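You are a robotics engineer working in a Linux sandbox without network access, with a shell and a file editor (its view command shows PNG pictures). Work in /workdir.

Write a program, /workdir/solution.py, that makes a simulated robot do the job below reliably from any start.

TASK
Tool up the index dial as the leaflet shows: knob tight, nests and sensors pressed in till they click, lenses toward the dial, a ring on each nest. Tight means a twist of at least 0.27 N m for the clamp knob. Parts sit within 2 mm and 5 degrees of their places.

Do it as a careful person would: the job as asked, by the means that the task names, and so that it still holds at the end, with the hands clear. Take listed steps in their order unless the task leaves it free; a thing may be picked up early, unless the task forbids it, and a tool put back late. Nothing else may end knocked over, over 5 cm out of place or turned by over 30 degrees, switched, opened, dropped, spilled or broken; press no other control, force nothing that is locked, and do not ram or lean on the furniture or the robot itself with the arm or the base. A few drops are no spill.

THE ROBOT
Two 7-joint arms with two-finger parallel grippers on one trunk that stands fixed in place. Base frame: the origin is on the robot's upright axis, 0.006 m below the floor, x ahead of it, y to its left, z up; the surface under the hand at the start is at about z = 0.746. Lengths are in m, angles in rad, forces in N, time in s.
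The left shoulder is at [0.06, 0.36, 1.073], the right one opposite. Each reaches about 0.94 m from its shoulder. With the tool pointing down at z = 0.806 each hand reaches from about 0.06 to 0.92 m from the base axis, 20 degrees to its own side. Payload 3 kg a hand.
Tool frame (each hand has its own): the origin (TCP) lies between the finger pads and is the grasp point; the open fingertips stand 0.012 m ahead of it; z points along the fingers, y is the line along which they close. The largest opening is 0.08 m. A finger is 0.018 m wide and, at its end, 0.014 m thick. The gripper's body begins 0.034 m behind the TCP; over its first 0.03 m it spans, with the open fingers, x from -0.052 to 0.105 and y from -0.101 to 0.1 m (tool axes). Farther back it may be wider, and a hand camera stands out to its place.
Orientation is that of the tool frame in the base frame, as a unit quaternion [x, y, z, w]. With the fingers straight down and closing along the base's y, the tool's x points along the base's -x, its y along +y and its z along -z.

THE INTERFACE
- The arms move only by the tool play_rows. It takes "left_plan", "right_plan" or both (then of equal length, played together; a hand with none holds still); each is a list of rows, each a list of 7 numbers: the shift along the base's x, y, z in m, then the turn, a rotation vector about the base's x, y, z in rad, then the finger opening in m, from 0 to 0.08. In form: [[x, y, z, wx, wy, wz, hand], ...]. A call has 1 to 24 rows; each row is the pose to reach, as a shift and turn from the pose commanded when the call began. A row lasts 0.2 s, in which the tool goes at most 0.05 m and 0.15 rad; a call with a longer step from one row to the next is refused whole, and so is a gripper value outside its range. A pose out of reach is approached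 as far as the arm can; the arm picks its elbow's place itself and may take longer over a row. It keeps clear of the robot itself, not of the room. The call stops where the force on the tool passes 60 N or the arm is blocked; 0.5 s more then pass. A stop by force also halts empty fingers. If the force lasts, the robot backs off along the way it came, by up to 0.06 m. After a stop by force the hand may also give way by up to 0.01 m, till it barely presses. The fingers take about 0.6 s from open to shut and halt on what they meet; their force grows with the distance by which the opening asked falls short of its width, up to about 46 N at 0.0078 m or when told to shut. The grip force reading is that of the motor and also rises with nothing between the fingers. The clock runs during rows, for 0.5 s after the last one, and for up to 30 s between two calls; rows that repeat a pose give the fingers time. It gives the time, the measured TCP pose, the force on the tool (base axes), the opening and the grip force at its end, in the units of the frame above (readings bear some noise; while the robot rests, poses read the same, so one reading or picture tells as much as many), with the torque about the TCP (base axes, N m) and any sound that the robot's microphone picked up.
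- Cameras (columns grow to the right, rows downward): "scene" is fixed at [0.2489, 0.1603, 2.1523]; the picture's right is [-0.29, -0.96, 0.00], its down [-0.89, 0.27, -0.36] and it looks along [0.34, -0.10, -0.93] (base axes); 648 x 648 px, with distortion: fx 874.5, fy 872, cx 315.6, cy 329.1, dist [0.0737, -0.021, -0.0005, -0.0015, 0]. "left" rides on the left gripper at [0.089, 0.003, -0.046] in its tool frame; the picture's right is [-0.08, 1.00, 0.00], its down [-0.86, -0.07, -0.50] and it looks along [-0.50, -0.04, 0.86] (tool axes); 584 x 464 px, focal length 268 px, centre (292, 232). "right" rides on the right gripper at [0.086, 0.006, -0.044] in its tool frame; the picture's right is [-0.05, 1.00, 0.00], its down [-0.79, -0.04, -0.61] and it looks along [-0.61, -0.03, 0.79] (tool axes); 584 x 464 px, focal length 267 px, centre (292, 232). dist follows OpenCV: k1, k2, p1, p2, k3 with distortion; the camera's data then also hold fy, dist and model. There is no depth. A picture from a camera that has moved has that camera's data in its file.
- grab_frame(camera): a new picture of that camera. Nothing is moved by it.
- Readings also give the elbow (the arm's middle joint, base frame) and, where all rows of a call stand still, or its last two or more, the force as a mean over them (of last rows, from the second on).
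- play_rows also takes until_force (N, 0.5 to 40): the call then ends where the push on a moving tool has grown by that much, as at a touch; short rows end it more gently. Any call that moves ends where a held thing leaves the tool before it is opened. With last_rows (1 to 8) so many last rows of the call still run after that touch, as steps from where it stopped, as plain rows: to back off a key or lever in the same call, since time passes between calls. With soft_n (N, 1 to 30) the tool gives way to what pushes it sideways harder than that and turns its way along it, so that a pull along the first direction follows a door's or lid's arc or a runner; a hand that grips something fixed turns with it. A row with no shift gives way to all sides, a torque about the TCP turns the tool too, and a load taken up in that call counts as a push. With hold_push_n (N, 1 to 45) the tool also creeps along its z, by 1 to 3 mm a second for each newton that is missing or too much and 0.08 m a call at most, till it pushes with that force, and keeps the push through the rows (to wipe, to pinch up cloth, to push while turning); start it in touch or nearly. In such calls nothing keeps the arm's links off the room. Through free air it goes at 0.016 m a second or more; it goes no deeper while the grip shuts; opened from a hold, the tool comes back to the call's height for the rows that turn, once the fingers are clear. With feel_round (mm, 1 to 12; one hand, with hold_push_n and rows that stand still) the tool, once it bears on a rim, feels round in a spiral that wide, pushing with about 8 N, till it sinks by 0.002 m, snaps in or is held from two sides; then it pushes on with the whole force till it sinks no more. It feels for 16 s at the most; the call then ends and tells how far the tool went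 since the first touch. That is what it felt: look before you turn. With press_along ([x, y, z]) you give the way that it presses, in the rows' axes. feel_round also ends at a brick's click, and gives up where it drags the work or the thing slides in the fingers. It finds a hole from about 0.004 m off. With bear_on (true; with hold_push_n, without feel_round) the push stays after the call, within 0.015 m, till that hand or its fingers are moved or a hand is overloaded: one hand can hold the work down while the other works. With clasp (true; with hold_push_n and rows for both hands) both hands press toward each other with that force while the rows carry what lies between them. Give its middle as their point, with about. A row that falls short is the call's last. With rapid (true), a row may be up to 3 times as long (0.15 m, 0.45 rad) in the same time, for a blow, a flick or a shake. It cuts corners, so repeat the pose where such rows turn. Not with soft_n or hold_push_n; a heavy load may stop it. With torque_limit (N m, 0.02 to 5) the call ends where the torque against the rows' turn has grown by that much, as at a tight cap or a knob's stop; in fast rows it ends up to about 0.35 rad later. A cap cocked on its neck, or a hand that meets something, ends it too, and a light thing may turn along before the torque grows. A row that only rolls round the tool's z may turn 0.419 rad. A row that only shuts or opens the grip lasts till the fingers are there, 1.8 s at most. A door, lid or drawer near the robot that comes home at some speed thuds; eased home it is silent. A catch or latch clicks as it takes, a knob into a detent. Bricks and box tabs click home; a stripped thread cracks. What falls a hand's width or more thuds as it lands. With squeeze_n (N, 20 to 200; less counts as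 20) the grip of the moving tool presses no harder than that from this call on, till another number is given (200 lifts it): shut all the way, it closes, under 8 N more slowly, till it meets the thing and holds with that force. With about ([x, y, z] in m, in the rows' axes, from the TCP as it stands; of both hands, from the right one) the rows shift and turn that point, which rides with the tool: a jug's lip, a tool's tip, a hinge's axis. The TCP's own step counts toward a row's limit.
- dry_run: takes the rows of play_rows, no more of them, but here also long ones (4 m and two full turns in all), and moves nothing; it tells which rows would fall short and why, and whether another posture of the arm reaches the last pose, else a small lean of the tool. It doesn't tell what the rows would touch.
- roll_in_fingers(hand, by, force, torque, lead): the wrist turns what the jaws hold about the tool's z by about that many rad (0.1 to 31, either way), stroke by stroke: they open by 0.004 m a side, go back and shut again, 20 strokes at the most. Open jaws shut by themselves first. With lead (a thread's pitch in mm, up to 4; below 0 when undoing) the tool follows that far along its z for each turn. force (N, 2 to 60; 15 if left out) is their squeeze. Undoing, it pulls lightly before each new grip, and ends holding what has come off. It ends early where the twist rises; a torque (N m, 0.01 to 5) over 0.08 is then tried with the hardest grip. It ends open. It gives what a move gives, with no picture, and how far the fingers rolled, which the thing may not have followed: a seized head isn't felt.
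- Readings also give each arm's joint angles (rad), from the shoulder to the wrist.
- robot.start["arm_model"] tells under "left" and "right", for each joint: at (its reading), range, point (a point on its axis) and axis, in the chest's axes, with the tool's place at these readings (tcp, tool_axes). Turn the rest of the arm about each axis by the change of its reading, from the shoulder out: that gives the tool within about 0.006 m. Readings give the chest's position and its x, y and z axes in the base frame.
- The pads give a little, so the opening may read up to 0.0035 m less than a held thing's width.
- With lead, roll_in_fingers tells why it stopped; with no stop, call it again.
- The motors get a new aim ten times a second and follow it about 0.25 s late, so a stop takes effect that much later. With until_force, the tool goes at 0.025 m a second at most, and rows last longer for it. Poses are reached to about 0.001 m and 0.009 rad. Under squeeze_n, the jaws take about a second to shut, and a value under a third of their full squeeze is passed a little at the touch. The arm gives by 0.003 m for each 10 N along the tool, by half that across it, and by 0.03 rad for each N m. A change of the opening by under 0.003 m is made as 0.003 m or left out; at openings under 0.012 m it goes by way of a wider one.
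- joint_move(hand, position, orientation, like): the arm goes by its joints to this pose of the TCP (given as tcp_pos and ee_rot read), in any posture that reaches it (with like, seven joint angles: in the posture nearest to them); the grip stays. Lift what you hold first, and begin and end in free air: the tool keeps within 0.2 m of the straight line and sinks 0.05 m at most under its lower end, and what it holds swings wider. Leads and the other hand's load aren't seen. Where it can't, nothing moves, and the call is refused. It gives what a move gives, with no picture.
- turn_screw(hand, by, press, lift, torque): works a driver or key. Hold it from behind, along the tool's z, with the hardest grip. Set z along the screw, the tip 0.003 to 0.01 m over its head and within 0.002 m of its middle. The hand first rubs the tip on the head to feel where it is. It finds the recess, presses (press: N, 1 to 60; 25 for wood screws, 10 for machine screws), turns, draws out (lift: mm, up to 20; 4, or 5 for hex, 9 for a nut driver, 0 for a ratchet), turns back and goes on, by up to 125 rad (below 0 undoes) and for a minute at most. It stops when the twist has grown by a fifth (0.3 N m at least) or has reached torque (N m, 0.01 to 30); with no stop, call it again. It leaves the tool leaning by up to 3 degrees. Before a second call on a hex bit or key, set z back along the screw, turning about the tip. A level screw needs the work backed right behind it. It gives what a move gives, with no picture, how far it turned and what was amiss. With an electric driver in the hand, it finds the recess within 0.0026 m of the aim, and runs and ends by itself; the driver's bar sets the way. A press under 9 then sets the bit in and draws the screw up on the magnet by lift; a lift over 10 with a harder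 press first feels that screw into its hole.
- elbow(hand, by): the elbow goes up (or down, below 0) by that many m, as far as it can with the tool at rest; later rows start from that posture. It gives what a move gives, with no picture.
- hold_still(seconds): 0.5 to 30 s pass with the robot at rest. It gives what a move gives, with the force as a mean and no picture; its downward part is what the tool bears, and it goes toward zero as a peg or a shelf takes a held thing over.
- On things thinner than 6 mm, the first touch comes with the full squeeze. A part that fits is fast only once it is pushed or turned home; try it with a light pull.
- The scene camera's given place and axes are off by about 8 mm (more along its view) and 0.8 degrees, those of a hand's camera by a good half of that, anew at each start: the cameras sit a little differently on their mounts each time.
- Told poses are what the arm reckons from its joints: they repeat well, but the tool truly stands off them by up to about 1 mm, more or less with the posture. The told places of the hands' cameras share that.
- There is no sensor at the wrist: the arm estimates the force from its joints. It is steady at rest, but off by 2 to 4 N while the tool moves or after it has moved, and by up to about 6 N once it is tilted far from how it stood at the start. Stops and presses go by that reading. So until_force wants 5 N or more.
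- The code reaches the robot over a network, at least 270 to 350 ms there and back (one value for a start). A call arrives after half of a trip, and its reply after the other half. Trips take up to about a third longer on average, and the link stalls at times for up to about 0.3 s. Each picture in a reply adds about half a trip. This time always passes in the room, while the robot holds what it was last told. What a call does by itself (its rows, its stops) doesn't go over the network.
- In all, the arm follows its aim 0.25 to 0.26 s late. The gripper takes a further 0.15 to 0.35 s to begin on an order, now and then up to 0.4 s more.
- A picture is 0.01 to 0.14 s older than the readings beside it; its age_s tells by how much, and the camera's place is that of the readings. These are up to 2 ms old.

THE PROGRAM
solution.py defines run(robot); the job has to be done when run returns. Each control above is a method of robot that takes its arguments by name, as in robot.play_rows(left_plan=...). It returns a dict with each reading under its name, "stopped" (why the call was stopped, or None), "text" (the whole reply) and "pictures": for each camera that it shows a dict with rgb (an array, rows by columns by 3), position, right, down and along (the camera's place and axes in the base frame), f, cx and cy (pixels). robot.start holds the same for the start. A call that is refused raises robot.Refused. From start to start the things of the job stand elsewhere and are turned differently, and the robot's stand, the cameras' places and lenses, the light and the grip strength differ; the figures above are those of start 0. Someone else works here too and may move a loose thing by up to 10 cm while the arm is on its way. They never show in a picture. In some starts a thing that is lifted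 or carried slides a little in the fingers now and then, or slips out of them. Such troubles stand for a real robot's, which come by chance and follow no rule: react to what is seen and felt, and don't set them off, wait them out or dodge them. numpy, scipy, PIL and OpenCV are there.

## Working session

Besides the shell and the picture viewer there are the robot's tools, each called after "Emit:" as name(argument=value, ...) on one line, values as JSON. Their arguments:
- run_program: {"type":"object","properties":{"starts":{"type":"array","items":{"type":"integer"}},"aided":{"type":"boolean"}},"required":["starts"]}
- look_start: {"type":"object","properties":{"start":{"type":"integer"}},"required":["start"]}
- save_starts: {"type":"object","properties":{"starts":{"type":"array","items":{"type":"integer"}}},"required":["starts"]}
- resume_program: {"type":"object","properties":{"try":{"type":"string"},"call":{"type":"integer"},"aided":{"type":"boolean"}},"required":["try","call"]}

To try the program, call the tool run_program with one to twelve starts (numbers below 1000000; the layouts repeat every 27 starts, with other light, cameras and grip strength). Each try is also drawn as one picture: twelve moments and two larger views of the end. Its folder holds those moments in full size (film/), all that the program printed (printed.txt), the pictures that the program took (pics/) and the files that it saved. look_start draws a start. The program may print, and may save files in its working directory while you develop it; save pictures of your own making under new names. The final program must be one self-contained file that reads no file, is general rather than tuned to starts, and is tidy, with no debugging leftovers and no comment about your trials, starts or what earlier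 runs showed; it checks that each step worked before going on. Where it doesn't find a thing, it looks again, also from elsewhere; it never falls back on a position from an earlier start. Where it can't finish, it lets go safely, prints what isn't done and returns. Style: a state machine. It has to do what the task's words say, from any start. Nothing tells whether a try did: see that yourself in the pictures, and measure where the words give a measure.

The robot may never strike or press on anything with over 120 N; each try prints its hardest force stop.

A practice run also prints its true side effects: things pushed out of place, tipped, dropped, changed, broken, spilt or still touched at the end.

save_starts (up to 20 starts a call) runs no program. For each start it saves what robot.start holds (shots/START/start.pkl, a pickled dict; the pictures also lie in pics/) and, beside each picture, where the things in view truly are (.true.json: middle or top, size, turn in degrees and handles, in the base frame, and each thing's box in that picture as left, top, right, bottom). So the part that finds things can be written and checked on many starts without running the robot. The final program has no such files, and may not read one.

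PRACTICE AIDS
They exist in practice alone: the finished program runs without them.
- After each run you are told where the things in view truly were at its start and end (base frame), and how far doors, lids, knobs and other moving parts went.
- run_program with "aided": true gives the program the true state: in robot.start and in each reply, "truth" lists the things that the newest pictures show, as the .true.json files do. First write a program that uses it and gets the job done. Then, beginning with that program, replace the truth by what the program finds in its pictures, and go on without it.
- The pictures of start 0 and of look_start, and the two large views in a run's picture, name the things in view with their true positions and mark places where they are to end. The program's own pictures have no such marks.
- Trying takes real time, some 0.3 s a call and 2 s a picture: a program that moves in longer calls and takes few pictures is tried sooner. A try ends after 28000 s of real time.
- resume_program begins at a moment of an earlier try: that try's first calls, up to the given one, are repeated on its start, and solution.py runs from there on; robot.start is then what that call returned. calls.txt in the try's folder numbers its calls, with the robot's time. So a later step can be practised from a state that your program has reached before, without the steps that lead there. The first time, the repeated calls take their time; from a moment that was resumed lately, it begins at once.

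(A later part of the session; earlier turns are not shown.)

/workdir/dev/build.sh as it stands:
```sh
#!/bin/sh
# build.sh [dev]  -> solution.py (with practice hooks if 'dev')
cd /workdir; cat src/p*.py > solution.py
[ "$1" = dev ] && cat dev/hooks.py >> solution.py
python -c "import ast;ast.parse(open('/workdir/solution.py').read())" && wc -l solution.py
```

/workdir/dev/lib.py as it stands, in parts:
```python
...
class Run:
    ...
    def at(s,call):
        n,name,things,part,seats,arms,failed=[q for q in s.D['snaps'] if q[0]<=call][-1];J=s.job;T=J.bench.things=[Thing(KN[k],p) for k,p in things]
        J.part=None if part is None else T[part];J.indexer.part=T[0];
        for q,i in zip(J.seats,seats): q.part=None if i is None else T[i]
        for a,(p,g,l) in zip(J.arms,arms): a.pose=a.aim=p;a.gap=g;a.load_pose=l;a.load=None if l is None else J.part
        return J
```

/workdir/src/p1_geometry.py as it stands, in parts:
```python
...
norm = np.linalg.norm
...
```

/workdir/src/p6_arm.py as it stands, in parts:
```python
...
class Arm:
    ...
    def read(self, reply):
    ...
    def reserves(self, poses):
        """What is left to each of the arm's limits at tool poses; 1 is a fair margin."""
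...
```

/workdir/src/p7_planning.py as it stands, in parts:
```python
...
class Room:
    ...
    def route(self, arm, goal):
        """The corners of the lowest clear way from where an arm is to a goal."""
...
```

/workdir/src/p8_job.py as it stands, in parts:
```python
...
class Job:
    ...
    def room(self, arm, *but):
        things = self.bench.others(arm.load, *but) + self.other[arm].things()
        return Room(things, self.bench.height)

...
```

```bash
cd /workdir && cat src/p7_planning.py
```

```text
# ---------------------------------------------------------------------------
# Planning: how to hold a part, and by what way to bring it to its place
# ---------------------------------------------------------------------------

CLUMP = 0.025
HOVER = 0.055
FOREARM_MARGIN = 0.01
MOST_PICK_LEAN = 62
SKEWS = np.array([6 * MM, 2 * MM, 5 * MM, 18 * DEG, 14 * DEG, 22 * DEG])
NO_WAY = np.inf, None


def cheapest(bounds, work_out, best=NO_WAY, patience=500):
    """The cheapest (cost, result) that work_out gives for an index; bounds are the least costs."""
    for index in np.argsort(bounds)[:patience]:
        if bounds[index] > best[0] - 0.15 or np.isinf(bounds[index]):
            break
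        extra, result = work_out(index)
        if bounds[index] + extra < best[0]:
            best = bounds[index] + extra, result
    return best


def descend(judge, choice):
    """Tries small changes to numbers between -1 and 1, and gives the cheapest (cost, result)."""
    best, chance = judge(choice), np.random.default_rng(0)
    for stride in np.geomspace(0.6, 0.04, 180):
        trial = np.clip(choice + stride * chance.normal(size=len(choice)), -1, 1)
        outcome = judge(trial)
        if outcome[0] < best[0]:
            best, choice = outcome, trial
    return best


@dataclass(eq=False)
class Grip:
    """A pose of the tool in a part's frame, and the part's width between the pads."""
    kind: Kind
    pose: np.ndarray
    width: float
    cost: float = 0

    def fouls(self):
        """Whether the part would meet the hand elsewhere than at the pads."""
        points = carry(inv(self.pose), self.kind.shape.points)
        wider = points[abs(points[:, 1]) > self.width / 2 + MM]
        return (fingers_shape(self.width).distance(wider).min(initial=1) < MM
                or (abs(points[points[:, 2] < -0.032, 0]) < 0.024).any())


@functools.lru_cache(None)
def grips_of(kind):
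    return [Grip(kind, pose_of(Z * hold.height * MM) @ side @ turn_by(Y, lean * DEG) @ FINGERS_DOWN
                 @ pose_of(-Z * depth * MM), hold.width * MM, hold.cost + cost)
            for hold in kind.holds for side in hold.sides for lean in range(-165, 181, 15)
            for depth, cost in ((3, 0), (6, 0.1), (9, 0.5))]


@dataclass
class Access:
    """How the hand gets to a pose and away from it: with what opening, and by which side."""
    pose: np.ndarray
    opening: float
    side: np.ndarray

    def back(self, distance=HOVER):
        return shifted(self.pose, self.side * distance)


@dataclass
class Way:
    """An arm picks a part, unless it holds it already, and brings it to a pose for the next step."""
    arm: Arm
    grip: Grip
    pick: Access
    step: str
    goal: np.ndarray
    end: Access = None
    next_grip: Grip = None
    take: Access = None

    def is_tight(self):
        return self.pick.opening < self.grip.width + 15 * MM


class Room:
    """Things and the table as obstacles."""

    def __init__(self, things, height=-np.inf):
        self.things, self.height, self.known = things, height, {}
        self.points = np.concatenate([thing.points for thing in things])
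        cells = np.floor(self.points / CLUMP)
        _, firsts, self.clumps = np.unique(cells @ [1, 1e3, 1e6], True, True)
        self.middles = (cells[firsts] + 0.5) * CLUMP

    def clearance(self, shape, pose, enough):
        """How far a shape stays from the things, up to what is enough."""
        back = inv(pose)
        middles = carry(back, self.middles)
        near = norm(middles - shape.middle, axis=1) < shape.radius + enough + CLUMP
        near[near] = shape.distance(middles[near]) < enough + 0.87 * CLUMP
        return shape.distance(carry(back, self.points[near[self.clumps]])).min(initial=enough)

    def headroom(self, shape, pose):
        return (shape.corners @ pose[2, :3]).min() + pose[2, 3] - self.height

    def crowding(self, shape, pose, least, enough):
        """The cost of a shape's being near things; infinite where it may touch them."""
        key = shape, least, (pose.round(4) + 0.0).tobytes()
            gap = self.clearance(shape, pose, enough) if self.headroom(shape, pose) > least else -1
            self.known[key] = 2 * (1 - gap / enough) ** 2 if gap > least else np.inf

    def sweep(self, shape, pose, side, least, enough, first=0):
        """The worst crowding as a shape moves out from a pose; the margins are in mm."""
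        worst = 0
        for distance in np.linspace(first, HOVER, 5):
            out = shifted(pose, side * distance)
            worst = max(worst, self.crowding(shape, out, least * MM, enough * MM))
            if np.isinf(worst):
                break
        return worst

    def access(self, pose, width, sides, part=None, rooms=(20, 11, 5)):
        """The best way for the hand to reach round a part of a width and to get out, with its cost."""
        def work_out(index):
            room, side = options[index]
            opening = min(width + room * MM, OPEN)
            sweeps = [(fingers_shape(opening), pose, side, 0.8, 5), (BODY, pose, side, 2, 14),
                      (fingers_shape(width), pose, side, 0.3, 0.4)]
            if part:
                sweeps.append((part.shape, part.pose, side, -1, 1, max(25, part.kind.entry) * MM))
            total = 0
            for sweep in sweeps:
                if total < np.inf:
                    total += self.sweep(*sweep)
            return total, Access(pose, opening, side)

        options = list(itertools.product(rooms, sides))
        costs = np.add.outer(0.3 * np.arange(len(rooms)) ** 2, 0.7 * np.arange(len(sides)))
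        return cheapest(costs.ravel(), work_out)

    def forearm_crowding(self, arm, tool):
        return self.crowding(FOREARM_SHAPE, arm.forearm_at(tool), FOREARM_MARGIN, 0.03)

    def reach(self, arm, pose, *more, **options):
        """Like access, for the hand together with its forearm."""
        extra = self.forearm_crowding(arm, pose)
        cost, access = self.access(pose, *more, **options) if extra < np.inf else NO_WAY
        return cost + extra, access

    def route(self, arm, goal):
        """The corners of the lowest clear way from where an arm is to a goal."""
        shapes = [(thing.shape, inv(arm.pose) @ thing.pose) for thing in arm.things(with_load=True)]
        ends = arm.aim, goal

        def gap(pose, enough):
            placed = [(shape, pose @ place) for shape, place in shapes]
            placed.append((FOREARM_SHAPE, shifted(arm.forearm_at(pose), -Z * FOREARM_MARGIN)))
            return min(min(self.clearance(*pair, enough), self.headroom(*pair)) for pair in placed)

        def is_clear(pose):
            away = min(norm((pose - end)[:2, 3]) + 0.1 * norm(turn_between(pose, end)) for end in ends)
            needed = min(0.018, at_ends + 0.2 * away)
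            return gap(pose, needed) >= needed

        at_ends = min(gap(end, 3 * MM) for end in ends) - MM
        for pull, lift in itertools.product((0, 0.2, 0.4), np.arange(0, 0.34, 0.02)):
            tops = [shifted(end, Z * max(0, self.height + 0.05 + lift - end[2, 3])) for end in ends]
            pulled = [shifted(top, (arm.parking - top)[:3, 3] * pull) for top in tops]
            corners = tops[0], *pulled, tops[1], goal
            poses = arm.path(*corners, pace=0.015)
            if np.isfinite(arm.strain(poses, 0.2)).all() and all(map(is_clear, poses)):
                return corners
        raise Trouble(f'there is no clear way for the {arm.name} arm')

    def viewpoint(self, arm, other, spot, distance, views):
        """The cost and tool pose for a look at a spot, from another side than these views."""
        def work_out(index):
            hidden = 1 - in_sight(eyes[index, :3, 3], cloud, self.things).mean()
            hand = sum(self.crowding(thing.shape, tools[index], 0.012, 0.025) for thing in arm.things())
            return 4 * hidden + hand + self.forearm_crowding(arm, tools[index]), tools[index]

        cloud = spot + np.r_[np.eye(3), -np.eye(3)[:2]] * 0.012
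        yaws, pitches, ranges = np.array(list(itertools.product(
            np.arange(0, 360, 20) * DEG, np.arange(25, 71 if other.load else 56, 15) * DEG, (1, 1.25, 1.6)))).T
        eyes = np.array([eye_pose(spot, yaw, pitch) @ pose_of(-Z * distance * factor)
                         for yaw, pitch, factor in zip(yaws, pitches, ranges)])
        tools = eyes @ inv(arm.camera.mount)
        alike = sum(ramp(eyes[:, :3, 2] @ unit(spot - view.eye), 0.3, 1) ** 2 for view in views)
        costs = arm.strain(tools, 2) + 2 * ranges + 3 * alike + 0.3 * pitches
        costs[arm.side * ((tools - other.pose) @ WRIST)[:, 1] < 0.2] = np.inf
        return cheapest(costs, work_out)

    def pressing(self, arm, point):
        """The cost and access for pressing down on a point with the shut fingers."""
        leans = np.repeat([0, -15, 15, -30, 30], 24) * DEG
        tools = np.array([shifted(spin @ turn_by(Y, lean) @ FINGERS_DOWN, point)
                          @ pose_of([0.007 * np.sign(lean), 0, -FINGERTIPS])
                          for spin, lean in zip(itertools.cycle(spins(15)), leans)])
        return cheapest(effort(arm, tools, 45, 4),
                        lambda index: self.reach(arm, tools[index], 0, [Z], rooms=(0,)))

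    def tightness(self, arm, tool, opening, *more_margins):
        """How little an arm has to spare at a tool pose; below 0 where it has something."""
        fingers, forearm = fingers_shape(opening), arm.forearm_at(tool)
        margins = np.array([
            self.clearance(fingers, tool, 0.01) / 2, self.headroom(fingers, tool) / 1.2,
            self.clearance(BODY, tool, 0.02) / 4, self.headroom(BODY, tool) / 4,
            (self.clearance(FOREARM_SHAPE, forearm, 0.03) - FOREARM_MARGIN) / 3,
            arm.reserves(tool).min() * 1.5 * MM, *more_margins]) / MM
        return np.log(np.exp(-2 * np.maximum(margins, -20)).sum()) + arm.distrust(tool)


@functools.lru_cache(None)
def hand_as_room(width):
    """A hand that holds a part of a width and then lets go of it, in the tool's frame."""
    shapes = BODY, fingers_shape(width), fingers_shape(width + 11 * MM)
    return Room([Thing(Kind('hand', shape), np.eye(4)) for shape in shapes])


def effort(arm, tools, most_lean, weight=1.0):
    """The cost of tool poses by the arm's strain and their lean from straight down."""
    lean = np.arccos(np.clip(-tools[..., 2, 2], -1, 1)) / DEG
    costs = np.where(lean < most_lean, weight * (lean / 45) ** 2, np.inf)
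    costs[lean < most_lean] += arm.strain(tools[lean < most_lean])
    return costs


def poses_of(grips):
    return np.reshape([grip.pose for grip in grips], (-1, 4, 4))


class Planner:
    """Finds ways for one part."""

    def __init__(self, arms, bench, part, home, more_things=()):
        self.arms, self.bench, self.part, self.kind = arms, bench, part, part.kind
        self.homes = home @ self.kind.fits
        self.room = Room(bench.others(part) + list(more_things), bench.height)
        self.grips = list(grips_of(self.kind))
        self.starts = {arm: self.first_grips(arm) for arm in arms}

    def first_grips(self, arm):
        """The grips within an arm's reach as the part is now, and their least costs."""
        if any(other.load is self.part for other in self.arms):
            grips = [Grip(self.kind, inv(arm.load_pose), arm.gap + PAD_GIVE)] if arm.load else []
            return grips, np.zeros(len(grips))
        grips = self.grips
        tools = self.part.pose @ poses_of(grips)
        costs = effort(arm, tools, MOST_PICK_LEAN, 0.8) + [grip.cost for grip in grips]
        return list(itertools.compress(grips, costs < np.inf)), costs[costs < np.inf]

    def skewed(self, arm, grip, skew):
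        """How tight a grip is when it is set a little askew, and that grip."""
        points = self.kind.shape.points
        pose = grip.pose @ pose_of(*np.reshape(skew * SKEWS, (2, 3)))
        square, (x, y, z) = carry(inv(grip.pose), points)[:, 1], carry(inv(pose), points).T
        held = (abs(x) < 6.5 * MM) & (abs(abs(square) - grip.width / 2) < MM)
        if self.kind.is_round:
            held &= abs(square) > 0.97 * norm(points[:, :2], axis=1)
        bite = min(PAD_END - z[held & (square * side > 0)].min(initial=1) for side in (1, -1))
        width = 2 * abs(y[(abs(x) < 9 * MM) & (abs(z) < FINGERTIPS)]).max(initial=0)
        wider = np.c_[x, y, z][abs(square) > grip.width / 2 + MM]
        cost = 0.15 * skew @ skew + self.room.tightness(
            arm, self.part.pose @ pose, width + 5 * MM,
            fingers_shape(grip.width).distance(wider).min(initial=1) / 1.5,
            (bite - 2 * MM) / 2.5, (1.4 * grip.width - width) / 3)
        return cost, Grip(self.kind, pose, width, 2 + max(cost, -3) / 2)

    def try_skewed_grips(self):
        """For a part in a tight spot: adds grips a little askew that keep as clear as can be."""
        square = np.zeros(6)
        for arm in self.arms:
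            grips = self.starts[arm][0]
            judges = [functools.partial(self.skewed, arm, grip)
                      for grip in grips[::1 + 6 * (len(grips) > 700)]]
            judges.sort(key=lambda judge: judge(square)[0])
            found = [descend(judge, square) for judge in judges[:8] + judges[8:40:4]]
            self.grips += [grip for cost, grip in found if cost < 0.5]
            self.starts[arm] = self.first_grips(arm)

    def pick(self, arm, grip):
        if arm.load:
            return 0, None
        if grip.fouls:
            return NO_WAY
        tool = self.part.pose @ grip.pose
        sides = [Z]
        if tool[2, 2] > -0.995:
            sides += [-tool[:3, 2], unit(-tool[:3, 2] * [1, 1, 0.2])]
        return self.room.reach(arm, tool, grip.width, sides, self.part)

    def pick_cost(self, limit=np.inf):
        """How hard it is to get hold of the part at all, up to a limit."""
        best = limit, None
        for arm, (grips, costs) in self.starts.items():
            best = cheapest(costs, lambda index: self.pick(arm, grips[index]), best, None)
        return best[0]

    def endings(self, arm, grips, goals, most_lean):
        """For each grip, the least cost of setting the part down at one of the goals.

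        Also gives the function that works out a grip's extra cost, its goal and its access.
        """
        tools = goals @ poses_of(grips)[:, None]
        costs = effort(arm, tools, most_lean, 1.6)

        @functools.lru_cache(None)
        def work_out(index):
            def reach(goal):
                cost, end = self.room.reach(arm, tools[index, goal], grips[index].width, [Z],
                                            rooms=(11, 6))
                return cost, (goals[goal], end)
            return cheapest(costs[index] - costs[index].min(), reach)

        return costs.min(1, initial=np.inf), work_out

    def carry_to(self, arm, goals, most_lean, step, toll, best):
        """The cheaper of the best way so far and an arm's bringing the part to one of the goals."""
        def work_out(index):
            first, pick = self.pick(arm, grips[index])
            last, ending = end(index) if first < np.inf else NO_WAY
            return first + last, ending and Way(arm, grips[index], pick, step, *ending)

        grips, costs = self.starts[arm]
        least, end = self.endings(arm, grips, goals, most_lean)
        return cheapest(costs + least + toll, work_out, best, None)

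    def hand_over(self, giver, taker, best):
        """The cheaper of the best way so far and one arm's passing the part to the other."""
        gives, give_costs = self.starts[giver]
        takes = grips_of(self.kind)
        least, end = self.endings(taker, takes, self.homes, self.kind.most_lean)
        usable = np.flatnonzero(least < np.inf)
        first, second = poses_of(gives)[:, None], poses_of(takes)[usable]
        angles = np.arccos(np.clip(dot(first[..., :3, 2], second[:, :3, 2]), -1, 1)) / DEG
        apart = norm((first @ [0, 0, 0.004, 1]) - (second @ [0, 0, 0.004, 1]), axis=-1)
        crossed = abs(dot(first[..., :3, 1], second[:, :3, 1])) < 0.5
        pairs = np.argwhere((angles > 100) & (angles < 155) & (crossed | (apart > 0.018)))
        bounds = (give_costs[:, None] + (least + [grip.cost for grip in takes])[usable])[tuple(pairs.T)]
        pick_at = functools.lru_cache(None)(lambda index: self.pick(giver, gives[index]))

        def work_out(index):
            give, take = gives[pairs[index, 0]], takes[usable[pairs[index, 1]]]
            steps = (lambda: NO_WAY if take.fouls else pick_at(pairs[index, 0]),
                     lambda: end(usable[pairs[index, 1]]),
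                     lambda: self.hands_meet(give, take),
                     lambda: self.meeting_place(giver, give, taker, take))
            total, results = 0, []
            for step in steps:
                cost, result = step()
                total, results = total + cost, results + [result]
                if np.isinf(total):
                    return NO_WAY
            pick, _, opening, goal = results
            leave, come = goal @ give.pose, goal @ take.pose
            return total, Way(giver, give, pick, 'hand_over', goal,
                              Access(leave, give.width + 11 * MM, -leave[:3, 2]),
                              take, Access(come, opening, -come[:3, 2]))

        return cheapest(bounds + 2.5, work_out, best, 20000)

    @staticmethod
    def hands_meet(give, take):
        """The cost of both hands' holding the part, and the opening with which the taker comes."""
        room, pose = hand_as_room(give.width), inv(give.pose) @ take.pose
        coming, access = room.access(pose, take.width, [-pose[:3, 2]], rooms=(16, 10))
        leaving, _ = room.access(pose, take.width, [Z], rooms=(0,)) if access else NO_WAY
        return coming + leaving, access and access.opening

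    def meetings(self):
        """Poses over the table at which the hands may meet, and their costs."""
        cells = CELLS[::20, ::25][self.bench.inland[::20, ::25] > 0.06]
        inland = self.bench.inland[::20, ::25][self.bench.inland[::20, ::25] > 0.06]
        turns = [pose_of(turn=np.array(turn) * DEG)
                 for turn in itertools.product((-20, 0, 20), (-25, 0, 25), (-50, -25, 0, 25, 50))]
        places = [(cell + Z * (self.bench.height + height), 4 * height - 0.4 + ramp(depth, 0.16, 0))
                  for cell, depth in zip(cells, inland) if abs(cell[1]) < 0.35 and cell[0] < 0.75
                  for height in (0.1, 0.14, 0.19, 0.25)]
        return (np.array([shifted(turn, place) for place, _ in places for turn in turns]),
                np.repeat([cost for _, cost in places], len(turns)))

    def meeting_place(self, giver, give, taker, take):
        """The part's pose while both hands hold it; the cost counts only where it is high."""
        def work_out(index):
            return sum(self.room.sweep(thing.shape, tool, -tool[:3, 2], 12, 25)
                       + self.room.forearm_crowding(arm, shifted(tool, -Z * 0.02))
                       for arm, tool in ((giver, goals[index] @ give.pose),
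                                         (taker, goals[index] @ take.pose))
                       for thing in arm.things()), goals[index]

        up = -unit(give.pose[:3, 2] + take.pose[:3, 2])
        left = unit(take.pose[:3, 2] - give.pose[:3, 2]) * giver.side
        frame = frame_of(self.kind.shape.middle, np.cross(left, up), left)
        meetings, costs = self.meetings
        goals = meetings @ inv(frame)
        costs = costs + effort(giver, goals @ give.pose, 95, 0.2) + effort(taker, goals @ take.pose, 95, 0.2)
        cost, goal = cheapest(costs, work_out)
        return max(0, cost - 3), goal

    def resting_places(self, arm, ghosts):
        """Poses on free spots of the table at which an arm may leave the part."""
        lies = self.kind.rests
        follower = min(self.arms, key=lambda arm: norm(self.homes[0, :3, 3] - arm.shoulder))
        if tilt_of(lies[0]) > 0.1:
            follower, = (other for other in self.arms if other is not follower)
        things = self.bench.things + ghosts
        tall = [thing for thing in things if thing.points[:, 2].max() > self.bench.height + 0.05
                and thing is not self.part]
        free, roomy = (cv2.distanceTransform(np.uint8(1 - footprints(some)), cv2.DIST_L2, 3) * CELL
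                       - self.kind.shape.radius for some in (things, tall))
        inland = self.bench.inland - self.kind.shape.radius
        costs = np.where((free > 0.012) & (roomy > 0.04) & (inland > 0.02), 0, np.inf)
        costs += 2 * ramp(free, 0.035, 0) + 2 * ramp(roomy, 0.1, 0) + ramp(inland, 0.08, 0)
        spots, costs = CELLS[::5, ::5].reshape(-1, 3) + Z * self.bench.height, costs[::5, ::5].ravel()
        for user in (arm, follower):
            costs += 3 * ramp(norm((spots - user.shoulder)[:, :2], axis=1), 0.72, 0.92)
        costs += norm(spots - self.part.middle, axis=1) + norm(spots - self.homes[0, :3, 3], axis=1)
        chosen = []
        while len(chosen) < 2 and costs.min() < np.inf:
            chosen.append(spots[costs.argmin()])
            costs[norm(spots - chosen[-1], axis=1) < 0.05] = np.inf
        return np.reshape([shifted(lie, spot - carry(lie, self.kind.shape.middle) * [1, 1, 0]
                                   - Z * carry(lie, self.kind.shape.corners)[:, 2].min())
                           for spot in chosen for lie in lies], (-1, 4, 4))

    def way_aside(self, ghosts, toll=0, best=NO_WAY):
        """The best way to set the part down where it is easy to get at, with its cost."""
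        for arm in self.arms:
            if best[0] > toll and self.starts[arm][0]:
                goals = self.resting_places(arm, ghosts)
                best = self.carry_to(arm, goals, MOST_PICK_LEAN, 'put_down', toll, best)
        return best

    def fingertip_on_top(self, arm):
        """The least tight pose of an open hand with one fingertip on the part, with its cost."""
        def judge(choice):
            lean, spin, finger, place = choice[:2], choice[2], np.sign(choice[3]), choice[4:]
            tool = pose_of(turn=[*lean * 1.2, 0]) @ turn_by(Z, spin * np.pi) @ FINGERS_DOWN
            tip = np.sign(tool[2, :2]) * [7 * MM, 5 * MM] + [0, finger * (OPEN / 2 + 7 * MM)]
            spot = top[norm(top[:, :2] - place * self.kind.shape.radius, axis=1).argmin()]
            tool = shifted(tool @ pose_of([*tip, -FINGERTIPS]), middle + 0.65 * spot)
            tightness = max(self.room.tightness(arm, tool, OPEN), -3)
            return tightness + 40 * norm(spot) + 0.5 * lean @ lean, tool

        points = self.part.points
        top = points[points[:, 2] > points[:, 2].max() - MM]
        top, middle = top - top.mean(0), top.mean(0)
        choices = sorted(np.random.default_rng(0).uniform(-1, 1, (4000, 6)),
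                         key=lambda choice: judge(choice)[0])
        return min((descend(judge, choice) for choice in choices[:30]), key=lambda pair: pair[0])

    def way_dragged(self):
        """The best way to drag the part to where it can be gripped, with its cost."""
        def work_out(index):
            arm, tool, stroke = options[index]
            for shift in np.linspace(stroke, 0, 8, endpoint=False):
                if (self.room.clearance(self.kind.shape, shifted(self.part.pose, shift), MM) < 0
                        or self.room.tightness(arm, shifted(tool, shift), OPEN) > -0.5):
                    return NO_WAY
            there = copy.copy(self)
            there.part = self.part.at(shifted(self.part.pose, stroke))
            there.starts = {other: there.first_grips(other) for other in self.arms}
            return there.pick_cost(), Way(arm, None, Access(tool, OPEN, Z), 'drag', there.part.pose)

        touches = {arm: self.fingertip_on_top(arm) for arm in self.arms}
        strokes = [length * heading(angle * DEG)
                   for length in (0.04, 0.08, 0.12, 0.16) for angle in range(0, 360, 10)]
        options = [(arm, tool, stroke) for arm, (_, tool) in touches.items()
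                   if self.room.tightness(arm, tool, OPEN) < -0.5
                   for stroke in strokes if self.bench.is_inland(self.part.middle + stroke)]
        return cheapest([touches[arm][0] + 8 * norm(stroke) for arm, _, stroke in options], work_out)

    def way_home(self, ghosts, best=NO_WAY):
        """The best way to the part's seat, with its cost: straight, by both hands or by the table."""
        for arm in self.arms:
            best = self.carry_to(arm, self.homes, self.kind.most_lean, 'insert', 0, best)
        stands = tilt_of(self.kind.rests[0]) < 0.1
        for giver, taker in (self.arms, self.arms[::-1]):
            if best[0] > 4 and (tilt_of(self.part.pose) > 1 or not stands):
                best = self.hand_over(giver, taker, best)
        return self.way_aside(ghosts, 3.5 if stands else 7, best)
```

```bash
cd /workdir && cat src/p6_arm.py; diff data/sol_016.py data/sol_017.py | head -150
```

```text
# ---------------------------------------------------------------------------
# An arm with its hand and camera
# ---------------------------------------------------------------------------

UPPER_ARM, FOREARM, FOREARM_KINK = 0.3266, 0.3928, 0.211
WRIST_OFFSET, HAND_LENGTH = 0.088, 0.207
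WRIST, PALM_MIDDLE = np.array([[0, 0, -HAND_LENGTH, 1], [0, 0, -0.07, 1]])
TWIST_MIDDLE, TWIST_SPAN = -0.785, 2.76
GIVE_ALONG, GIVE_ACROSS = 0.31 * MM, 0.21 * MM  # of the tool, for each N
JOINT_GIVE = 0.00043  # rad for each N m
PAD_GIVE = 1.3 * MM
TOUCH = 8
TIGHT, PITCH = 0.5, 1.25  # of the knob, in N m and mm


class OutOfReach(Trouble):
    """An arm's joints, or the other arm, kept it from a pose."""


class Arm:
    def __init__(self, robot, name):
        self.robot, self.name = robot, name
        self.side = 1 if name == 'left' else -1
        self.model = {key: np.array(value) for key, value in robot.start['arm_model'][name].items()}
        self.shoulder = self.model['point'][0] + robot.start['chest position']
        self.load, self.load_pose = None, None
        self.clicked, self.way_out, self.failed = False, None, []
        self.read(robot.start)
        self.aim, self.opening = self.pose, OPEN
        self.camera = Camera(self.pose, robot.start['pictures'][name])
        self.parking = shifted(FINGERS_DOWN, self.shoulder + [0.16, 0.26 * self.side, 0.03])

    def read(self, reply):
        self.pose = pose_of(reply[f'{self.name}_tcp_pos'],
                            Rotation.from_quat(reply[f'{self.name}_ee_rot']).as_rotvec())
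        self.gap = reply[f'{self.name}_finger_gap']
        self.force = np.array(reply[f'{self.name}_wrist_force'])
        self.joints = np.array(reply[f'{self.name}_joint angles'])
        self.clicked |= 'snap' in reply['text'] or 'click' in reply['text']
        if self.load:
            self.load.pose = self.pose @ self.load_pose

    def things(self, with_load=False):
        """The hand as obstacles."""
        hand = [Thing(Kind('hand', shape), self.pose) for shape in (BODY, fingers_shape(self.gap))]
        return hand + [self.load] if with_load and self.load else hand

    def posture(self, poses):
        """For tool poses, with the elbow up: the wrist's place, the forearm's direction,
        and the wrist's roll, bend and twist."""
        across, closing, along, places = poses[:, :3].transpose(2, 0, 1)
        flange = places - along * HAND_LENGTH - self.shoulder
        forearm = unit(flange * [1, 1, 0])
        for _ in range(3):
            offset = unit(forearm - along * dot(forearm, along)[:, None])
            wrist = flange - offset * WRIST_OFFSET
            stretch, line = norm(wrist, axis=1), unit(wrist)
            dip = FOREARM_KINK + np.arccos(np.clip(
                (stretch ** 2 + FOREARM ** 2 - UPPER_ARM ** 2) / (2 * stretch * FOREARM), -1, 1))
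            sideways = unit(np.cross(Z, line))
            forearm = line * np.cos(dip)[:, None] + np.cross(sideways, line) * np.sin(dip)[:, None]
        roll = np.arctan2(dot(along, sideways), dot(along, np.cross(sideways, forearm)))
        twist = -self.side * np.arctan2(dot(offset, closing), -dot(offset, across))
        bend = np.arccos(np.clip(dot(forearm, along), -1, 1))
        return wrist, forearm, roll, bend, TWIST_MIDDLE + wrap(twist - TWIST_MIDDLE)

    def forearm_at(self, tool):
        (wrist,), (forearm,), *_ = self.posture(tool[None])
        bulge = unit(np.cross(tool[:3, 2], forearm)) * self.side
        return frame_of(self.shoulder + wrist, forearm, bulge)

    def reserves(self, poses):
        """What is left to each of the arm's limits at tool poses; 1 is a fair margin."""
        poses = np.reshape(poses, (-1, 4, 4))
        wrist, _, roll, bend, twist = self.posture(poses)
        stretch, outward = norm(wrist, axis=1), norm(wrist[:, :2], axis=1)
        to_other = np.min([norm((poses @ point)[:, :2] - self.shoulder[:2] * [1, -1], axis=1)
                           for point in (WRIST, PALM_MIDDLE)], axis=0)
        return np.array([(UPPER_ARM + FOREARM - stretch) / 0.008, (outward - 0.22) / 0.02,
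                         (1.9 - abs(roll)) / 0.15, (bend - 0.2) / 0.08, (2.8 - bend) / 0.15,
                         (TWIST_SPAN - abs(twist - TWIST_MIDDLE)) / 0.2, (to_other - 0.3) / 0.02])

    def distrust(self, poses):
        """The cost of tool poses for being like those that have failed."""
        return sum(1.5 * ramp(norm(poses[..., :3, :3] - pose[:3, :3], axis=(-2, -1))
                              + 12 * norm(poses[..., :2, 3] - pose[:2, 3], axis=-1), 1.2, 0.3)
                   for pose in self.failed)

    def strain(self, poses, spare=0.45):
        """How awkward tool poses are for the arm; infinite where too little is to spare."""
        reserves = self.reserves(poses)
        costs = (0.6 / np.maximum(reserves, 0.5)).sum(0) + self.distrust(np.array(poses))
        return np.where(reserves.min(0) > spare, costs, np.inf)

    def give(self, force):
        """The shift and the turn by which the tool gives way to a force."""
        frame, lines, along = np.eye(4), [], self.pose[:3, 2]
        angles = self.joints - self.model['at']
        for point, axis, angle in zip(self.model['point'], self.model['axis'], angles):
            lines.append((carry(frame, point), frame[:3, :3] @ axis))
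            frame = frame @ pose_of(point, axis * angle) @ pose_of(-point)
        points, axes = np.transpose(lines, (1, 0, 2))
        levers = np.cross(axes, carry(frame, self.model['tcp']) - points)
        bends = JOINT_GIVE * levers @ force
        own = GIVE_ACROSS * force + (GIVE_ALONG - GIVE_ACROSS) * (along @ force) * along
        return own + bends @ levers, bends @ axes

    def path(self, *corners, pace=0.04):
        """Poses from the aim on by way of the corners, turning the way the wrist can."""
        poses = np.array([self.aim, *corners])
        states = []
        for pose, twist in zip(poses, self.posture(poses)[-1]):
            lean = swing(-Z, pose[:3, 2])
            yaw = bearing(-(pose_of(turn=-lean) @ pose)[:3, 0])
            rough_yaw = bearing(pose[:3, 3] - self.shoulder) + self.side * twist
            states.append(np.r_[pose[:3, 3], lean, rough_yaw + wrap(yaw - rough_yaw)])
        steps = []
        for first, last in zip(states, states[1:]):
            change = last - first
            count = max(norm(change[:3]) / pace, (norm(change[3:6]) + abs(change[6])) / 0.14)
            if count > 1e-3:
                steps += steps[-1:] + list(np.linspace(first, last, int(count) + 2)[1:])
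        return [pose_of(step[:3], step[3:6]) @ turn_by(Z, step[6]) @ FINGERS_DOWN for step in steps]

    def play(self, poses, may_touch=False, **options):
        """Goes through the poses. Tells whether a touch ended the move."""
        for first in range(0, len(poses), 20):
            batch = poses[first:first + 20]
            rows = np.array([[*(pose - self.aim)[:3, 3], *turn_between(self.aim, pose), self.opening]
                             for pose in batch])
            reply = self.robot.play_rows(**{f'{self.name}_plan': rows.tolist()}, **options)
            self.read(reply)
            start, self.aim, stop = self.aim, batch[-1], reply['stopped'] or ''
            if 'as was asked' in stop:
                way = unit((self.aim - start)[:3, 3])
                self.aim = shifted(self.aim, way * (way @ (self.pose - self.aim)[:3, 3]))
            elif stop or 'out of reach' in reply['text']:
                self.aim = self.pose
            self.check_load()
            if may_touch and ('as was asked' in stop or 'passed its limit' in stop):
                return True
            if stop:
                raise Trouble(f'the {self.name} arm was {stop}')
            if norm((self.aim - batch[-1]) * [1, 1, 1, 8]) > 0.04:
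                raise OutOfReach(f'a pose is out of the reach of the {self.name} arm')
        return False

    def holds_load(self):
        return self.gap > 5 * MM

    def check_load(self):
        if self.load and not self.holds_load():
            raise Trouble(f'the {self.load.kind.name} left the {self.name} hand')

    def tool_for(self, pose, lift=0):
        """The tool pose that puts the load so many mm above a pose."""
        return shifted(pose, Z * lift * MM) @ inv(self.load_pose)

    def go(self, *corners):
        """Moves through free air. Where the arm can't go on, it goes back a little."""
        poses = [self.aim, *self.path(*corners, pace=0.025 if self.load else 0.04)]
        try:
            self.play(poses[1:])
        except OutOfReach:
            reached = norm(np.array(poses) - self.pose, axis=(1, 2)).argmin()
            self.play(self.path(*poses[reached::-1][:4]))
            raise
        self.follow_drift()

    def follow_drift(self):
        """Keeps the aim in step with the readings while nothing bears on the tool."""
        drift = (self.pose - self.aim)[:3, 3]
        share = 1 if norm(drift) > 2 * MM else 0.2
        self.aim = moved(self.aim, drift * share, turn_between(self.aim, self.pose) * share)

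    def raise_elbow(self):
        """Brings the elbow back up where it has swung out to a side."""
        if abs(self.joints[2]) > 0.35:
            self.read(self.robot.elbow(hand=self.name, by=0.2))
            self.follow_drift()
            self.check_load()

    def feel_to(self, goal, force=TOUCH, pace=3 * MM):
        """Moves slowly in a straight line. Tells whether it touched something on the way."""
        return self.play(self.path(goal, pace=pace), may_touch=True, until_force=force)

    def feel_in(self, access):
        """Goes in to an access's pose, with a second try after a touch. Tells whether it got there."""
        for force in (TOUCH, TOUCH + 4):
            if not self.feel_to(access.pose, force):
                return True
            if norm((self.pose - access.pose)[:3, 3]) < 2.5 * MM:
                self.play([shifted(self.aim, access.side * 0.7 * MM)])
                return True
        return False

    def feel_round(self):
        """Feels in a spiral for the hole or peg on whose rim the load bears."""
        self.read(self.robot.play_rows(**{f'{self.name}_plan': [[0] * 6 + [self.opening]] * 10},
                                       hold_push_n=12, feel_round=3.5, press_along=[0, 0, -1]))
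        self.aim = self.pose
        self.check_load()

    def push_down(self, force, rest, done):
        """Pushes straight down, ever harder, till a force or a condition is met; then eases off."""
        slack = self.aim
        for _ in range(30):
            load = self.force - rest
            sideways = np.clip(load - np.clip(load, -1.5, 1.5), -5, 5) * [1, 1, 0] * GIVE_ALONG
            slack = shifted(slack, sideways + Z * (self.pose - slack)[2, 3])
            if load[2] > force - 2.5 or done():
                break
            push = -Z * min(force + 1, max(load[2], 0) + 9)
            self.play(self.path(moved(slack, *self.give(push)), pace=1.2 * MM), may_touch=True)
        self.play(self.path(slack), may_touch=True)

    def screw_on(self):
        """Turns the load on for a while, and lets go. Tells whether it has come tight."""
        reply = self.robot.roll_in_fingers(hand=self.name, by=31, force=20, torque=TIGHT, lead=PITCH)
        self.load = None
        self.read(reply)
        self.aim, self.opening = self.pose, min(self.gap, OPEN)
        return 'rose to the torque' in (reply['stopped'] or '')

    def set_opening(self, opening):
        if abs(opening - self.opening) > 1e-4:
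            self.opening = opening
            self.play([self.aim])

    def grip(self, part, width):
        self.set_opening(0)
        if not 0.7 * width - 2 * MM < self.gap + PAD_GIVE < width + 6 * MM:
            raise Trouble(f'the {self.name} hand did not get hold of the {part.kind.name}')
        self.load, self.load_pose = part, inv(self.pose) @ part.pose

    def let_go(self, opening):
        self.load = None
        self.set_opening(min(opening, OPEN))

    def leave(self):
        """Goes back out of a close place."""
        way_out, self.way_out = self.way_out, None
        if way_out is not None:
            self.go(put_at(self.aim, way_out))

    def rest(self):
        self.read(self.robot.hold_still(seconds=1))

    def look(self):
        picture = self.robot.grab_frame(camera=self.name)['pictures'][self.name]
        return View(self.camera, picture, self.gap)
408c408
<     holds=[Hold(13.5, 38, spins(15)), Hold(17, 38, spins(15), 0.3), Hold(28.5, 22, spins(15), 0.1)],
---
>     holds=[Hold(13.5, 38, spins(15)), Hold(17, 38, spins(15), 0.3), Hold(29, 22, spins(15), 0.9)],
1068c1068
<         stretch = norm(wrist, axis=1)
---
>         stretch, outward = norm(wrist, axis=1), norm(wrist[:, :2], axis=1)
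1071c1071
<         return np.array([(UPPER_ARM + FOREARM - stretch) / 0.008, (stretch - 0.22) / 0.02,
---
>         return np.array([(UPPER_ARM + FOREARM - stretch) / 0.008, (outward - 0.22) / 0.02,
1206c1206
<             self.play(self.path(moved(slack, *self.give(push)), pace=2.5 * MM), may_touch=True)
---
>             self.play(self.path(moved(slack, *self.give(push)), pace=1.2 * MM), may_touch=True)
1292c1292,1293
<         return (fingers_shape(self.width).distance(points).min() < -1.2 * MM
---
>         wider = points[abs(points[:, 1]) > self.width / 2 + MM]
>         return (fingers_shape(self.width).distance(wider).min(initial=1) < MM
1378c1379
<                 sweeps.append((part.shape, part.pose, side, -1, 1, 0.025))
---
>                 sweeps.append((part.shape, part.pose, side, -1, 1, max(25, part.kind.entry) * MM))
1432c1433
<             np.arange(0, 360, 20) * DEG, np.array([25, 40, 55]) * DEG, (1, 1.25, 1.6)))).T
---
>             np.arange(0, 360, 20) * DEG, np.arange(25, 71 if other.load else 56, 15) * DEG, (1, 1.25, 1.6)))).T
1509a1511
>         wider = np.c_[x, y, z][abs(square) > grip.width / 2 + MM]
1511a1514
>             fingers_shape(grip.width).distance(wider).min(initial=1) / 1.5,
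1799c1802
<         self.studied = []
---
>         self.studied, self.last_states = [], collections.deque(maxlen=3)
1803a1807
>             self.last_states.append(state)
1894d1897
<         return best
1898a1902,1912
>     def may_have_slid(self, arm, view):
>         """Whether a hand's own view casts doubt on a load that the other hand hasn't just seen."""
>         if self.last_states[0] == self.look_at_load:
>             return False
>         before = arm.load_pose
>         self.refit_load(arm, [view])
>         if self.sits_as_planned():
>             return False
>         arm.load_pose, arm.load.pose = before, arm.pose @ before
>         return True
> 
2088,2089c2102
<         self.refit_load(arm, [arm.look()])
<         if not self.sits_as_planned():
---
>         if self.may_have_slid(arm, arm.look()):
2139,2141c2152,2153
<         views = [arm.look()]
<         self.refit_load(arm, views)
<         if not self.sits_as_planned():
---
>         view = arm.look()
>         if self.may_have_slid(arm, view):
2143c2155
<         home = self.base_shift(self.seat, views) @ way.goal
---
>         home = self.base_shift(self.seat, [view]) @ way.goal
2344c2356
< _wrap(Job, 'refit_load', lambda r, s, arm, views: L(f"   load best {r:.2f} off plan {np.array(offset(arm.load, arm.pose @ inv((s.way.grip if arm is s.way.arm else s.way.next_grip).pose)))} {_err(arm.load)}"))
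---
> _wrap(Job, 'refit_load', lambda r, s, arm, views: L(f"   load best off plan {np.array(offset(arm.load, arm.pose @ inv((s.way.grip if arm is s.way.arm else s.way.next_grip).pose)))} {_err(arm.load)}"))
```

```bash
cd /workdir && cat dev/ed.py && python - <<'E'
import re
p='src/p6_arm.py'; s=open(p).read()
s=s.replace("stretch, outward = norm(wrist, axis=1), norm(wrist[:, :2], axis=1)","stretch, on_the_way_up = norm([wrist, np.maximum(wrist, [-1, -1, 0])], axis=2)")
s=s.replace("(outward - 0.22) / 0.02,","(on_the_way_up - 0.22) / 0.02,")
open(p,'w').write(s)
E
sh dev/build.sh dev; cat dev/lib.py | head -80; ls dev data
```

```text
def sub(path, *pairs):
    s = open('/workdir/' + path).read()
    for a, b in zip(pairs[::2], pairs[1::2]):
        assert s.count(a) == 1, (path, s.count(a), a)
        s = s.replace(a, b)
    open('/workdir/' + path, 'w').write(s)
def between(path, a, b, new):
    s = open('/workdir/' + path).read()
    assert s.count(a) == 1, (path, s.count(a), a)
    i = s.index(a); j = s.index(b, i + 1)
    open('/workdir/' + path, 'w').write(s[:i] + new + s[j:])
2363 solution.py
"""exec'd library for offline work:  from lib import *"""
import os
os.environ.setdefault('OMP_NUM_THREADS','1');os.environ.setdefault('OPENBLAS_NUM_THREADS','1')
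import glob,pickle,sys,time
from PIL import Image
for _f in sorted(glob.glob('/workdir/src/p*.py')): exec(compile(open(_f).read(),_f,'exec'))
np.set_printoptions(precision=2,suppress=True,linewidth=200)
def tool_of(o,n): return pose_of(o[n+'_tcp_pos'],Rotation.from_quat(o[n+'_ee_rot']).as_rotvec())
def load(s,recal=False):
    D=pickle.load(open(f'/workdir/data/s{s}.pkl','rb'));st=D['start']
    C={n:Camera(tool_of(st,n),st['pictures'][n]) for n in('left','right')}
    V=[]
    for n,tag,o,p,t in D['log']:
        v=View(C[n],p,o[n+'_finger_gap']);v.tag=tag;v.arm=n;V.append(v)
    f=f'/workdir/data/c{s}.pkl'
    if recal or not os.path.exists(f):
        P=calibrate(list(C.values()),[v for v in V if v.tag!='hover']);pickle.dump(([c.error for c in C.values()],P),open(f,'wb'))
    E,P=pickle.load(open(f,'rb'))
    for c,e in zip(C.values(),E): c.error=e
    for v in V: v.pose=v.told@v.camera.error
    T={}
    for t in st['truth']+[t for l in D['log'] for t in l[4]]: T.setdefault((t['name'],tuple(np.round(t['centre'],2))),t)
    return V,C,P,list(T.values())
def tile(v,things,centre,r=.03,size=320,others=(),gamma=.7,fingers=False):
    u=v.project(centre);r=r*v.focal/v.depth(centre);k=size/2/r
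    M=np.array([[-1/k,0,u[0]+r],[0,-1/k,u[1]+r]]);im=cv2.warpAffine(v.rgb,M,(size,size),flags=cv2.INTER_CUBIC|cv2.WARP_INVERSE_MAP)
    im=(255*(im/255.)**gamma).astype(np.uint8)
    def dots(P,c):
        for p in (u+r-v.project(P))*k: cv2.circle(im,(int(p[0]*16),int(p[1]*16)),14,c,-1,cv2.LINE_AA,4)
    for t in things: dots(v.edges_of(t,[o for o in list(things)+list(others) if o is not t])[0],(255,0,0))
    if fingers: dots(carry(v.tool,v.hand.edges_seen(carry(inv(v.tool),v.eye))[0]),(0,255,0))
    return im
def sheet(ims,cols,out='/workdir/pics/m.png'):
    ims=list(ims);ims+=[ims[0]*0]*(-len(ims)%cols)
    Image.fromarray(np.vstack([np.hstack(ims[i:i+cols]) for i in range(0,len(ims),cols)])).save(out)
def load5():
    log=sum([pickle.load(open(f'/workdir/runs/00{i}_start5/log.pkl','rb')) for i in(5,7,6)],[])
    C={};V=[]
    for n,o,p in log:
        if n not in C: C[n]=Camera(tool_of(o,n),p)
        v=View(C[n],p,o[n+'_finger_gap']);v.arm=n;v.o=o;V.append(v)
    f='/workdir/data/c5.pkl'
    if not os.path.exists(f):
        calibrate(list(C.values()),[v for v in V[:50] if v.o[v.arm+'_finger_gap']>.079]);pickle.dump([c.error for c in C.values()],open(f,'wb'))
    for c,e in zip(C.values(),pickle.load(open(f,'rb'))): c.error=e
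    for v in V: v.pose=v.told@v.camera.error
    return V,C
def six(p): return np.r_[p[:3,3],turn_between(np.eye(4),p)]*1000
KK={'dial plate':PLATE,'pull dowel':DOWEL,'thick washer':WASHER,'sample ring':RING,'ring sensor':SENSOR,'clamp knob':KNOB,'ring nest':NEST}
def from_truth(t):
    k=KK[t['name']];R=turn_by(Z,t['yaw']*DEG)
    if k is SENSOR: R=turn_by(Z,(t['yaw']-90)*DEG)@turn_by(Y,np.pi/2)
    if k is PLATE: R=R@turn_by(Z,np.pi/2)
    return Thing(k,pose_of(t['centre'])@R@pose_of(-k.shape.middle))
def tune(make,x,cases,steps=(.8,.4,.2),fixed=()):
    x=np.array(x,float)
    def score(x):
        sh=Shape(*make(*x));r=[]
        for th,vs,free in cases:
            t=Thing(th.kind,th.pose);t.shape=sh;r.append(fit_pose(t,vs,[],free,(2,1.2)))
        return np.mean(r)
    best=first=score(x)
    for st in steps:
        for i in range(len(x)):
            for d in(st,-st):
                moved=False
                while True:
                    y=x.copy();y[i]+=d
                    q=score(y)
                    if q<=best+2e-4: break
                    x,best,moved=y,q,True
                if moved: break
    return x,first,best
def topview(V,z,things=(),scale=.66,label=''):
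    import warnings;warnings.simplefilter('ignore');A=[]
    for v in V:
        a,m=from_above(v,v.smooth,z+.008);a[~m]=np.nan;A.append(a)
    im=(255*(np.nan_to_num(np.nanmedian(A,0))/255)**.8).astype(np.uint8);im=cv2.resize(im,None,fx=scale,fy=scale,interpolation=cv2.INTER_AREA if scale<1 else cv2.INTER_CUBIC)
    col={'nest':(255,0,255),'dowel':(0,255,0),'knob':(0,255,255),'washer':(255,255,255)}
    for t in things:
data:
all.pkl
c5.pkl
c54.pkl
c55.pkl
c56.pkl
c57.pkl
c58.pkl
c59.pkl
c60.pkl
c61.pkl
c62.pkl
c63.pkl
c64.pkl
c65.pkl
c66.pkl
c67.pkl
c68.pkl
c69.pkl
c70.pkl
c71.pkl
c72.pkl
c73.pkl
c74.pkl
c75.pkl
c76.pkl
c77.pkl
c78.pkl
c79.pkl
c80.pkl
comp.pkl
large.pkl
s54.pkl
s55.pkl
s56.pkl
s57.pkl
s58.pkl
s59.pkl
s60.pkl
s61.pkl
s62.pkl
s63.pkl
s64.pkl
s65.pkl
s66.pkl
s67.pkl
s68.pkl
s69.pkl
s70.pkl
s71.pkl
s72.pkl
s73.pkl
s74.pkl
s75.pkl
s76.pkl
s77.pkl
s78.pkl
s79.pkl
s80.pkl
sol_016.py
sol_017.py

dev:
base0.py
base1.py
build.sh
cal0.py
cal5.pkl
collect.py
e1.py
e2.py
e3.py
e4.py
e5
e5.py
e6.py
e7.py
e8.py
ed.py
endv.py
exp
geo.py
hooks.py
lg.sh
lib.py
meas.py
mont.py
show.py
t1.py
t10.py
t11.py
t12.py
t13.py
t14.py
t15.py
t16.py
t17.py
t18.py
t19.py
t2.py
t20.py
t21.py
t22.py
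t23.py
t24.py
t25.py
t26.py
t27.py
t28.py
t29.py
t3.py
t30.py
t31.py
t32.py
t33.py
t34.py
t35.py
t36.py
t37.py
t4.py
t5.py
t6.py
t7.py
t8.py
t9.py
v.py
z1.py
z2.py
```

```bash
cd /workdir && sed -n 80,140p dev/lib.py; cat dev/lg.sh; cat dev/endv.py; cat dev/t31.py
```

```text
    for t in things:
        c=np.int32(((t.points-CELLS[0,0])[:,1::-1]/CELL+.5)*scale*16-8).copy();cv2.polylines(im,[cv2.convexHull(c)],True,col.get(t.kind.name,(255,0,0)),1,cv2.LINE_AA,4)
    im=np.ascontiguousarray(im[::-1,::-1]);cv2.putText(im,label,(3,15),0,.5,(255,255,0),1);return im
KN={k.name:k for k in list(globals().values()) if isinstance(k,Kind)}
def bench(s):
    V,C,P,T=load(s);B=Bench(C.values(),[v for v in V if v.tag=='survey']);B.things=[Thing(KN[n],p) for n,p in pickle.load(open('/workdir/data/large.pkl','rb'))[s]];B.height=B.things[0].pose[2,3]
    return V,B,T
import types
class Run:
    def __init__(s,tag):
        s.dir=sorted(glob.glob(f'/workdir/runs/*{tag}'))[-1];s.D=D=pickle.load(open(s.dir+'/dump.pkl','rb'))
        s.robot=types.SimpleNamespace(start=D['start'],Refused=KeyError);s.job=J=Job(s.robot);s.C={}
        for a,c in zip(J.arms,D['cams']): vars(a.camera).update(c);s.C[a.name]=a.camera
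        J.bench=B=Bench.__new__(Bench);B.height,B.bare,B.inland=D['bench']
    def view(s,i):
        n,name,jpg,told,f,c,gap,truth=s.D['views'][i]
        v=View(s.C[name],dict(rgb=cv2.imdecode(jpg,1),position=told[:3,3],right=told[:3,0],down=told[:3,1],along=told[:3,2],f=f,cx=c[0]+.5,cy=c[1]+.5),gap);v.call=n;v.arm=name;v.truth=truth;return v
    def views(s,a,b): return [s.view(i) for i,v in enumerate(s.D['views']) if a<=v[0]<=b]
    def at(s,call):
        n,name,things,part,seats,arms,failed=[q for q in s.D['snaps'] if q[0]<=call][-1];J=s.job;T=J.bench.things=[Thing(KN[k],p) for k,p in things]
        J.part=None if part is None else T[part];J.indexer.part=T[0];
        for q,i in zip(J.seats,seats): q.part=None if i is None else T[i]
        for a,(p,g,l) in zip(J.arms,arms): a.pose=a.aim=p;a.gap=g;a.load_pose=l;a.load=None if l is None else J.part
        return J
#!/bin/sh
# lg.sh tag from to [width]
d=$(ls -d /workdir/runs/*$1 | tail -1)
sed 's/ | stops so far.*//' $d/log.txt | awk -F'[][ ]' "\$2>=$2 && \$2<=$3" | sed -E 's/^\[([0-9]+) [0-9]+s\] */\1 /; s/ +/ /g; s/\[ /[/g; s/ \]/]/g; s/ cpu [0-9]+//' | cut -c1-${4:-260}
"""endv.py runprefix -> pics/m.png : the last pictures of each try"""
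import sys,glob,cv2,numpy as np
from PIL import Image
ims=[]
for d in sorted(glob.glob(f'/workdir/runs/{sys.argv[1]}*'),key=lambda d:int(d.split('start')[-1])):
    fs=sorted(glob.glob(d+'/pics/*.png'))
    for f in (fs[-4],fs[-3])[:int(sys.argv[2]) if len(sys.argv)>2 else 1]:
        im=np.array(Image.open(f).convert('RGB'))[72:392,132:452].copy();cv2.putText(im,d.split('start')[-1],(3,18),0,.6,(255,255,0),2);ims.append(im)
c=4 if len(ims) not in(5,10) else 5;ims+=[ims[0]*0]*(-len(ims)%c)
Image.fromarray(np.vstack([np.hstack(ims[i:i+c]) for i in range(0,len(ims),c)])).save('/workdir/pics/m.png')
from t17 import *
def job(s):
    B,arms=world(s);rb=arms[0].robot;J=Job(rb);J.bench=B;J.indexer.part=B.things[0];return J
def f(s):
    J=job(s);B=J.bench;I=B.things[0].pose
    for t in B.things[6:]:
        if norm((t.middle-carry(I,X*.04))[:2])<.22 and J.planner(t).pick_cost(2.6)>2.5:
            t0=time.time();c,w=J.plan_aside(t);r=''
            if w: r=f"res {w.arm.reserves(w.pick.pose).min():.1f} fore {J.planner(t).room.clearance(FOREARM_SHAPE,w.arm.forearm_at(w.pick.pose),.1)*1000:.0f}"
            print(s,t.kind.name,(t.middle*1000).round()[:2],carry(inv(I),t.middle).round(3)[:2]*1000,txt(c,w,t0),r,flush=True)
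if __name__=='__main__': Pool(2).map(f,eval(sys.argv[1]),1)
```

```bash
cd /workdir/dev && cat > t38.py <<'E'
from lib import *
# replay routes between consecutive snapshot poses and parking, for a finished run
for tag in sys.argv[1:]:
    R=Run(tag);S=R.D['snaps'];bad=0;n=0
    for a,b in zip(S[::3],S[1::3]):
        J=R.at(a[0])
        for arm,(p,g,l) in zip(J.arms,b[5]):
            if norm((arm.aim-arm.parking)[:3,3])>.02 and not arm.load:
                n+=1
                try: J.room(arm).route(arm,arm.parking)
                except Trouble as e: bad+=1;print(tag,a[0],a[1],e,arm.reserves(arm.aim).ravel())
    print(tag,n,bad)
E
time python t38.py 016_start78 016_start55 017_start81
```

```text
016_start78 32 0
016_start55 26 0
017_start81 6 0
real	0m3.469s
user	0m3.345s
sys	0m0.092s
```

```bash
cd /workdir && sh dev/build.sh dev && cp solution.py data/sol_018.py && rm -rf runs/017_* && df -h . | tail -1
```

```text
2363 solution.py
/dev/vda        252G  4.4G   77G   6% /
```

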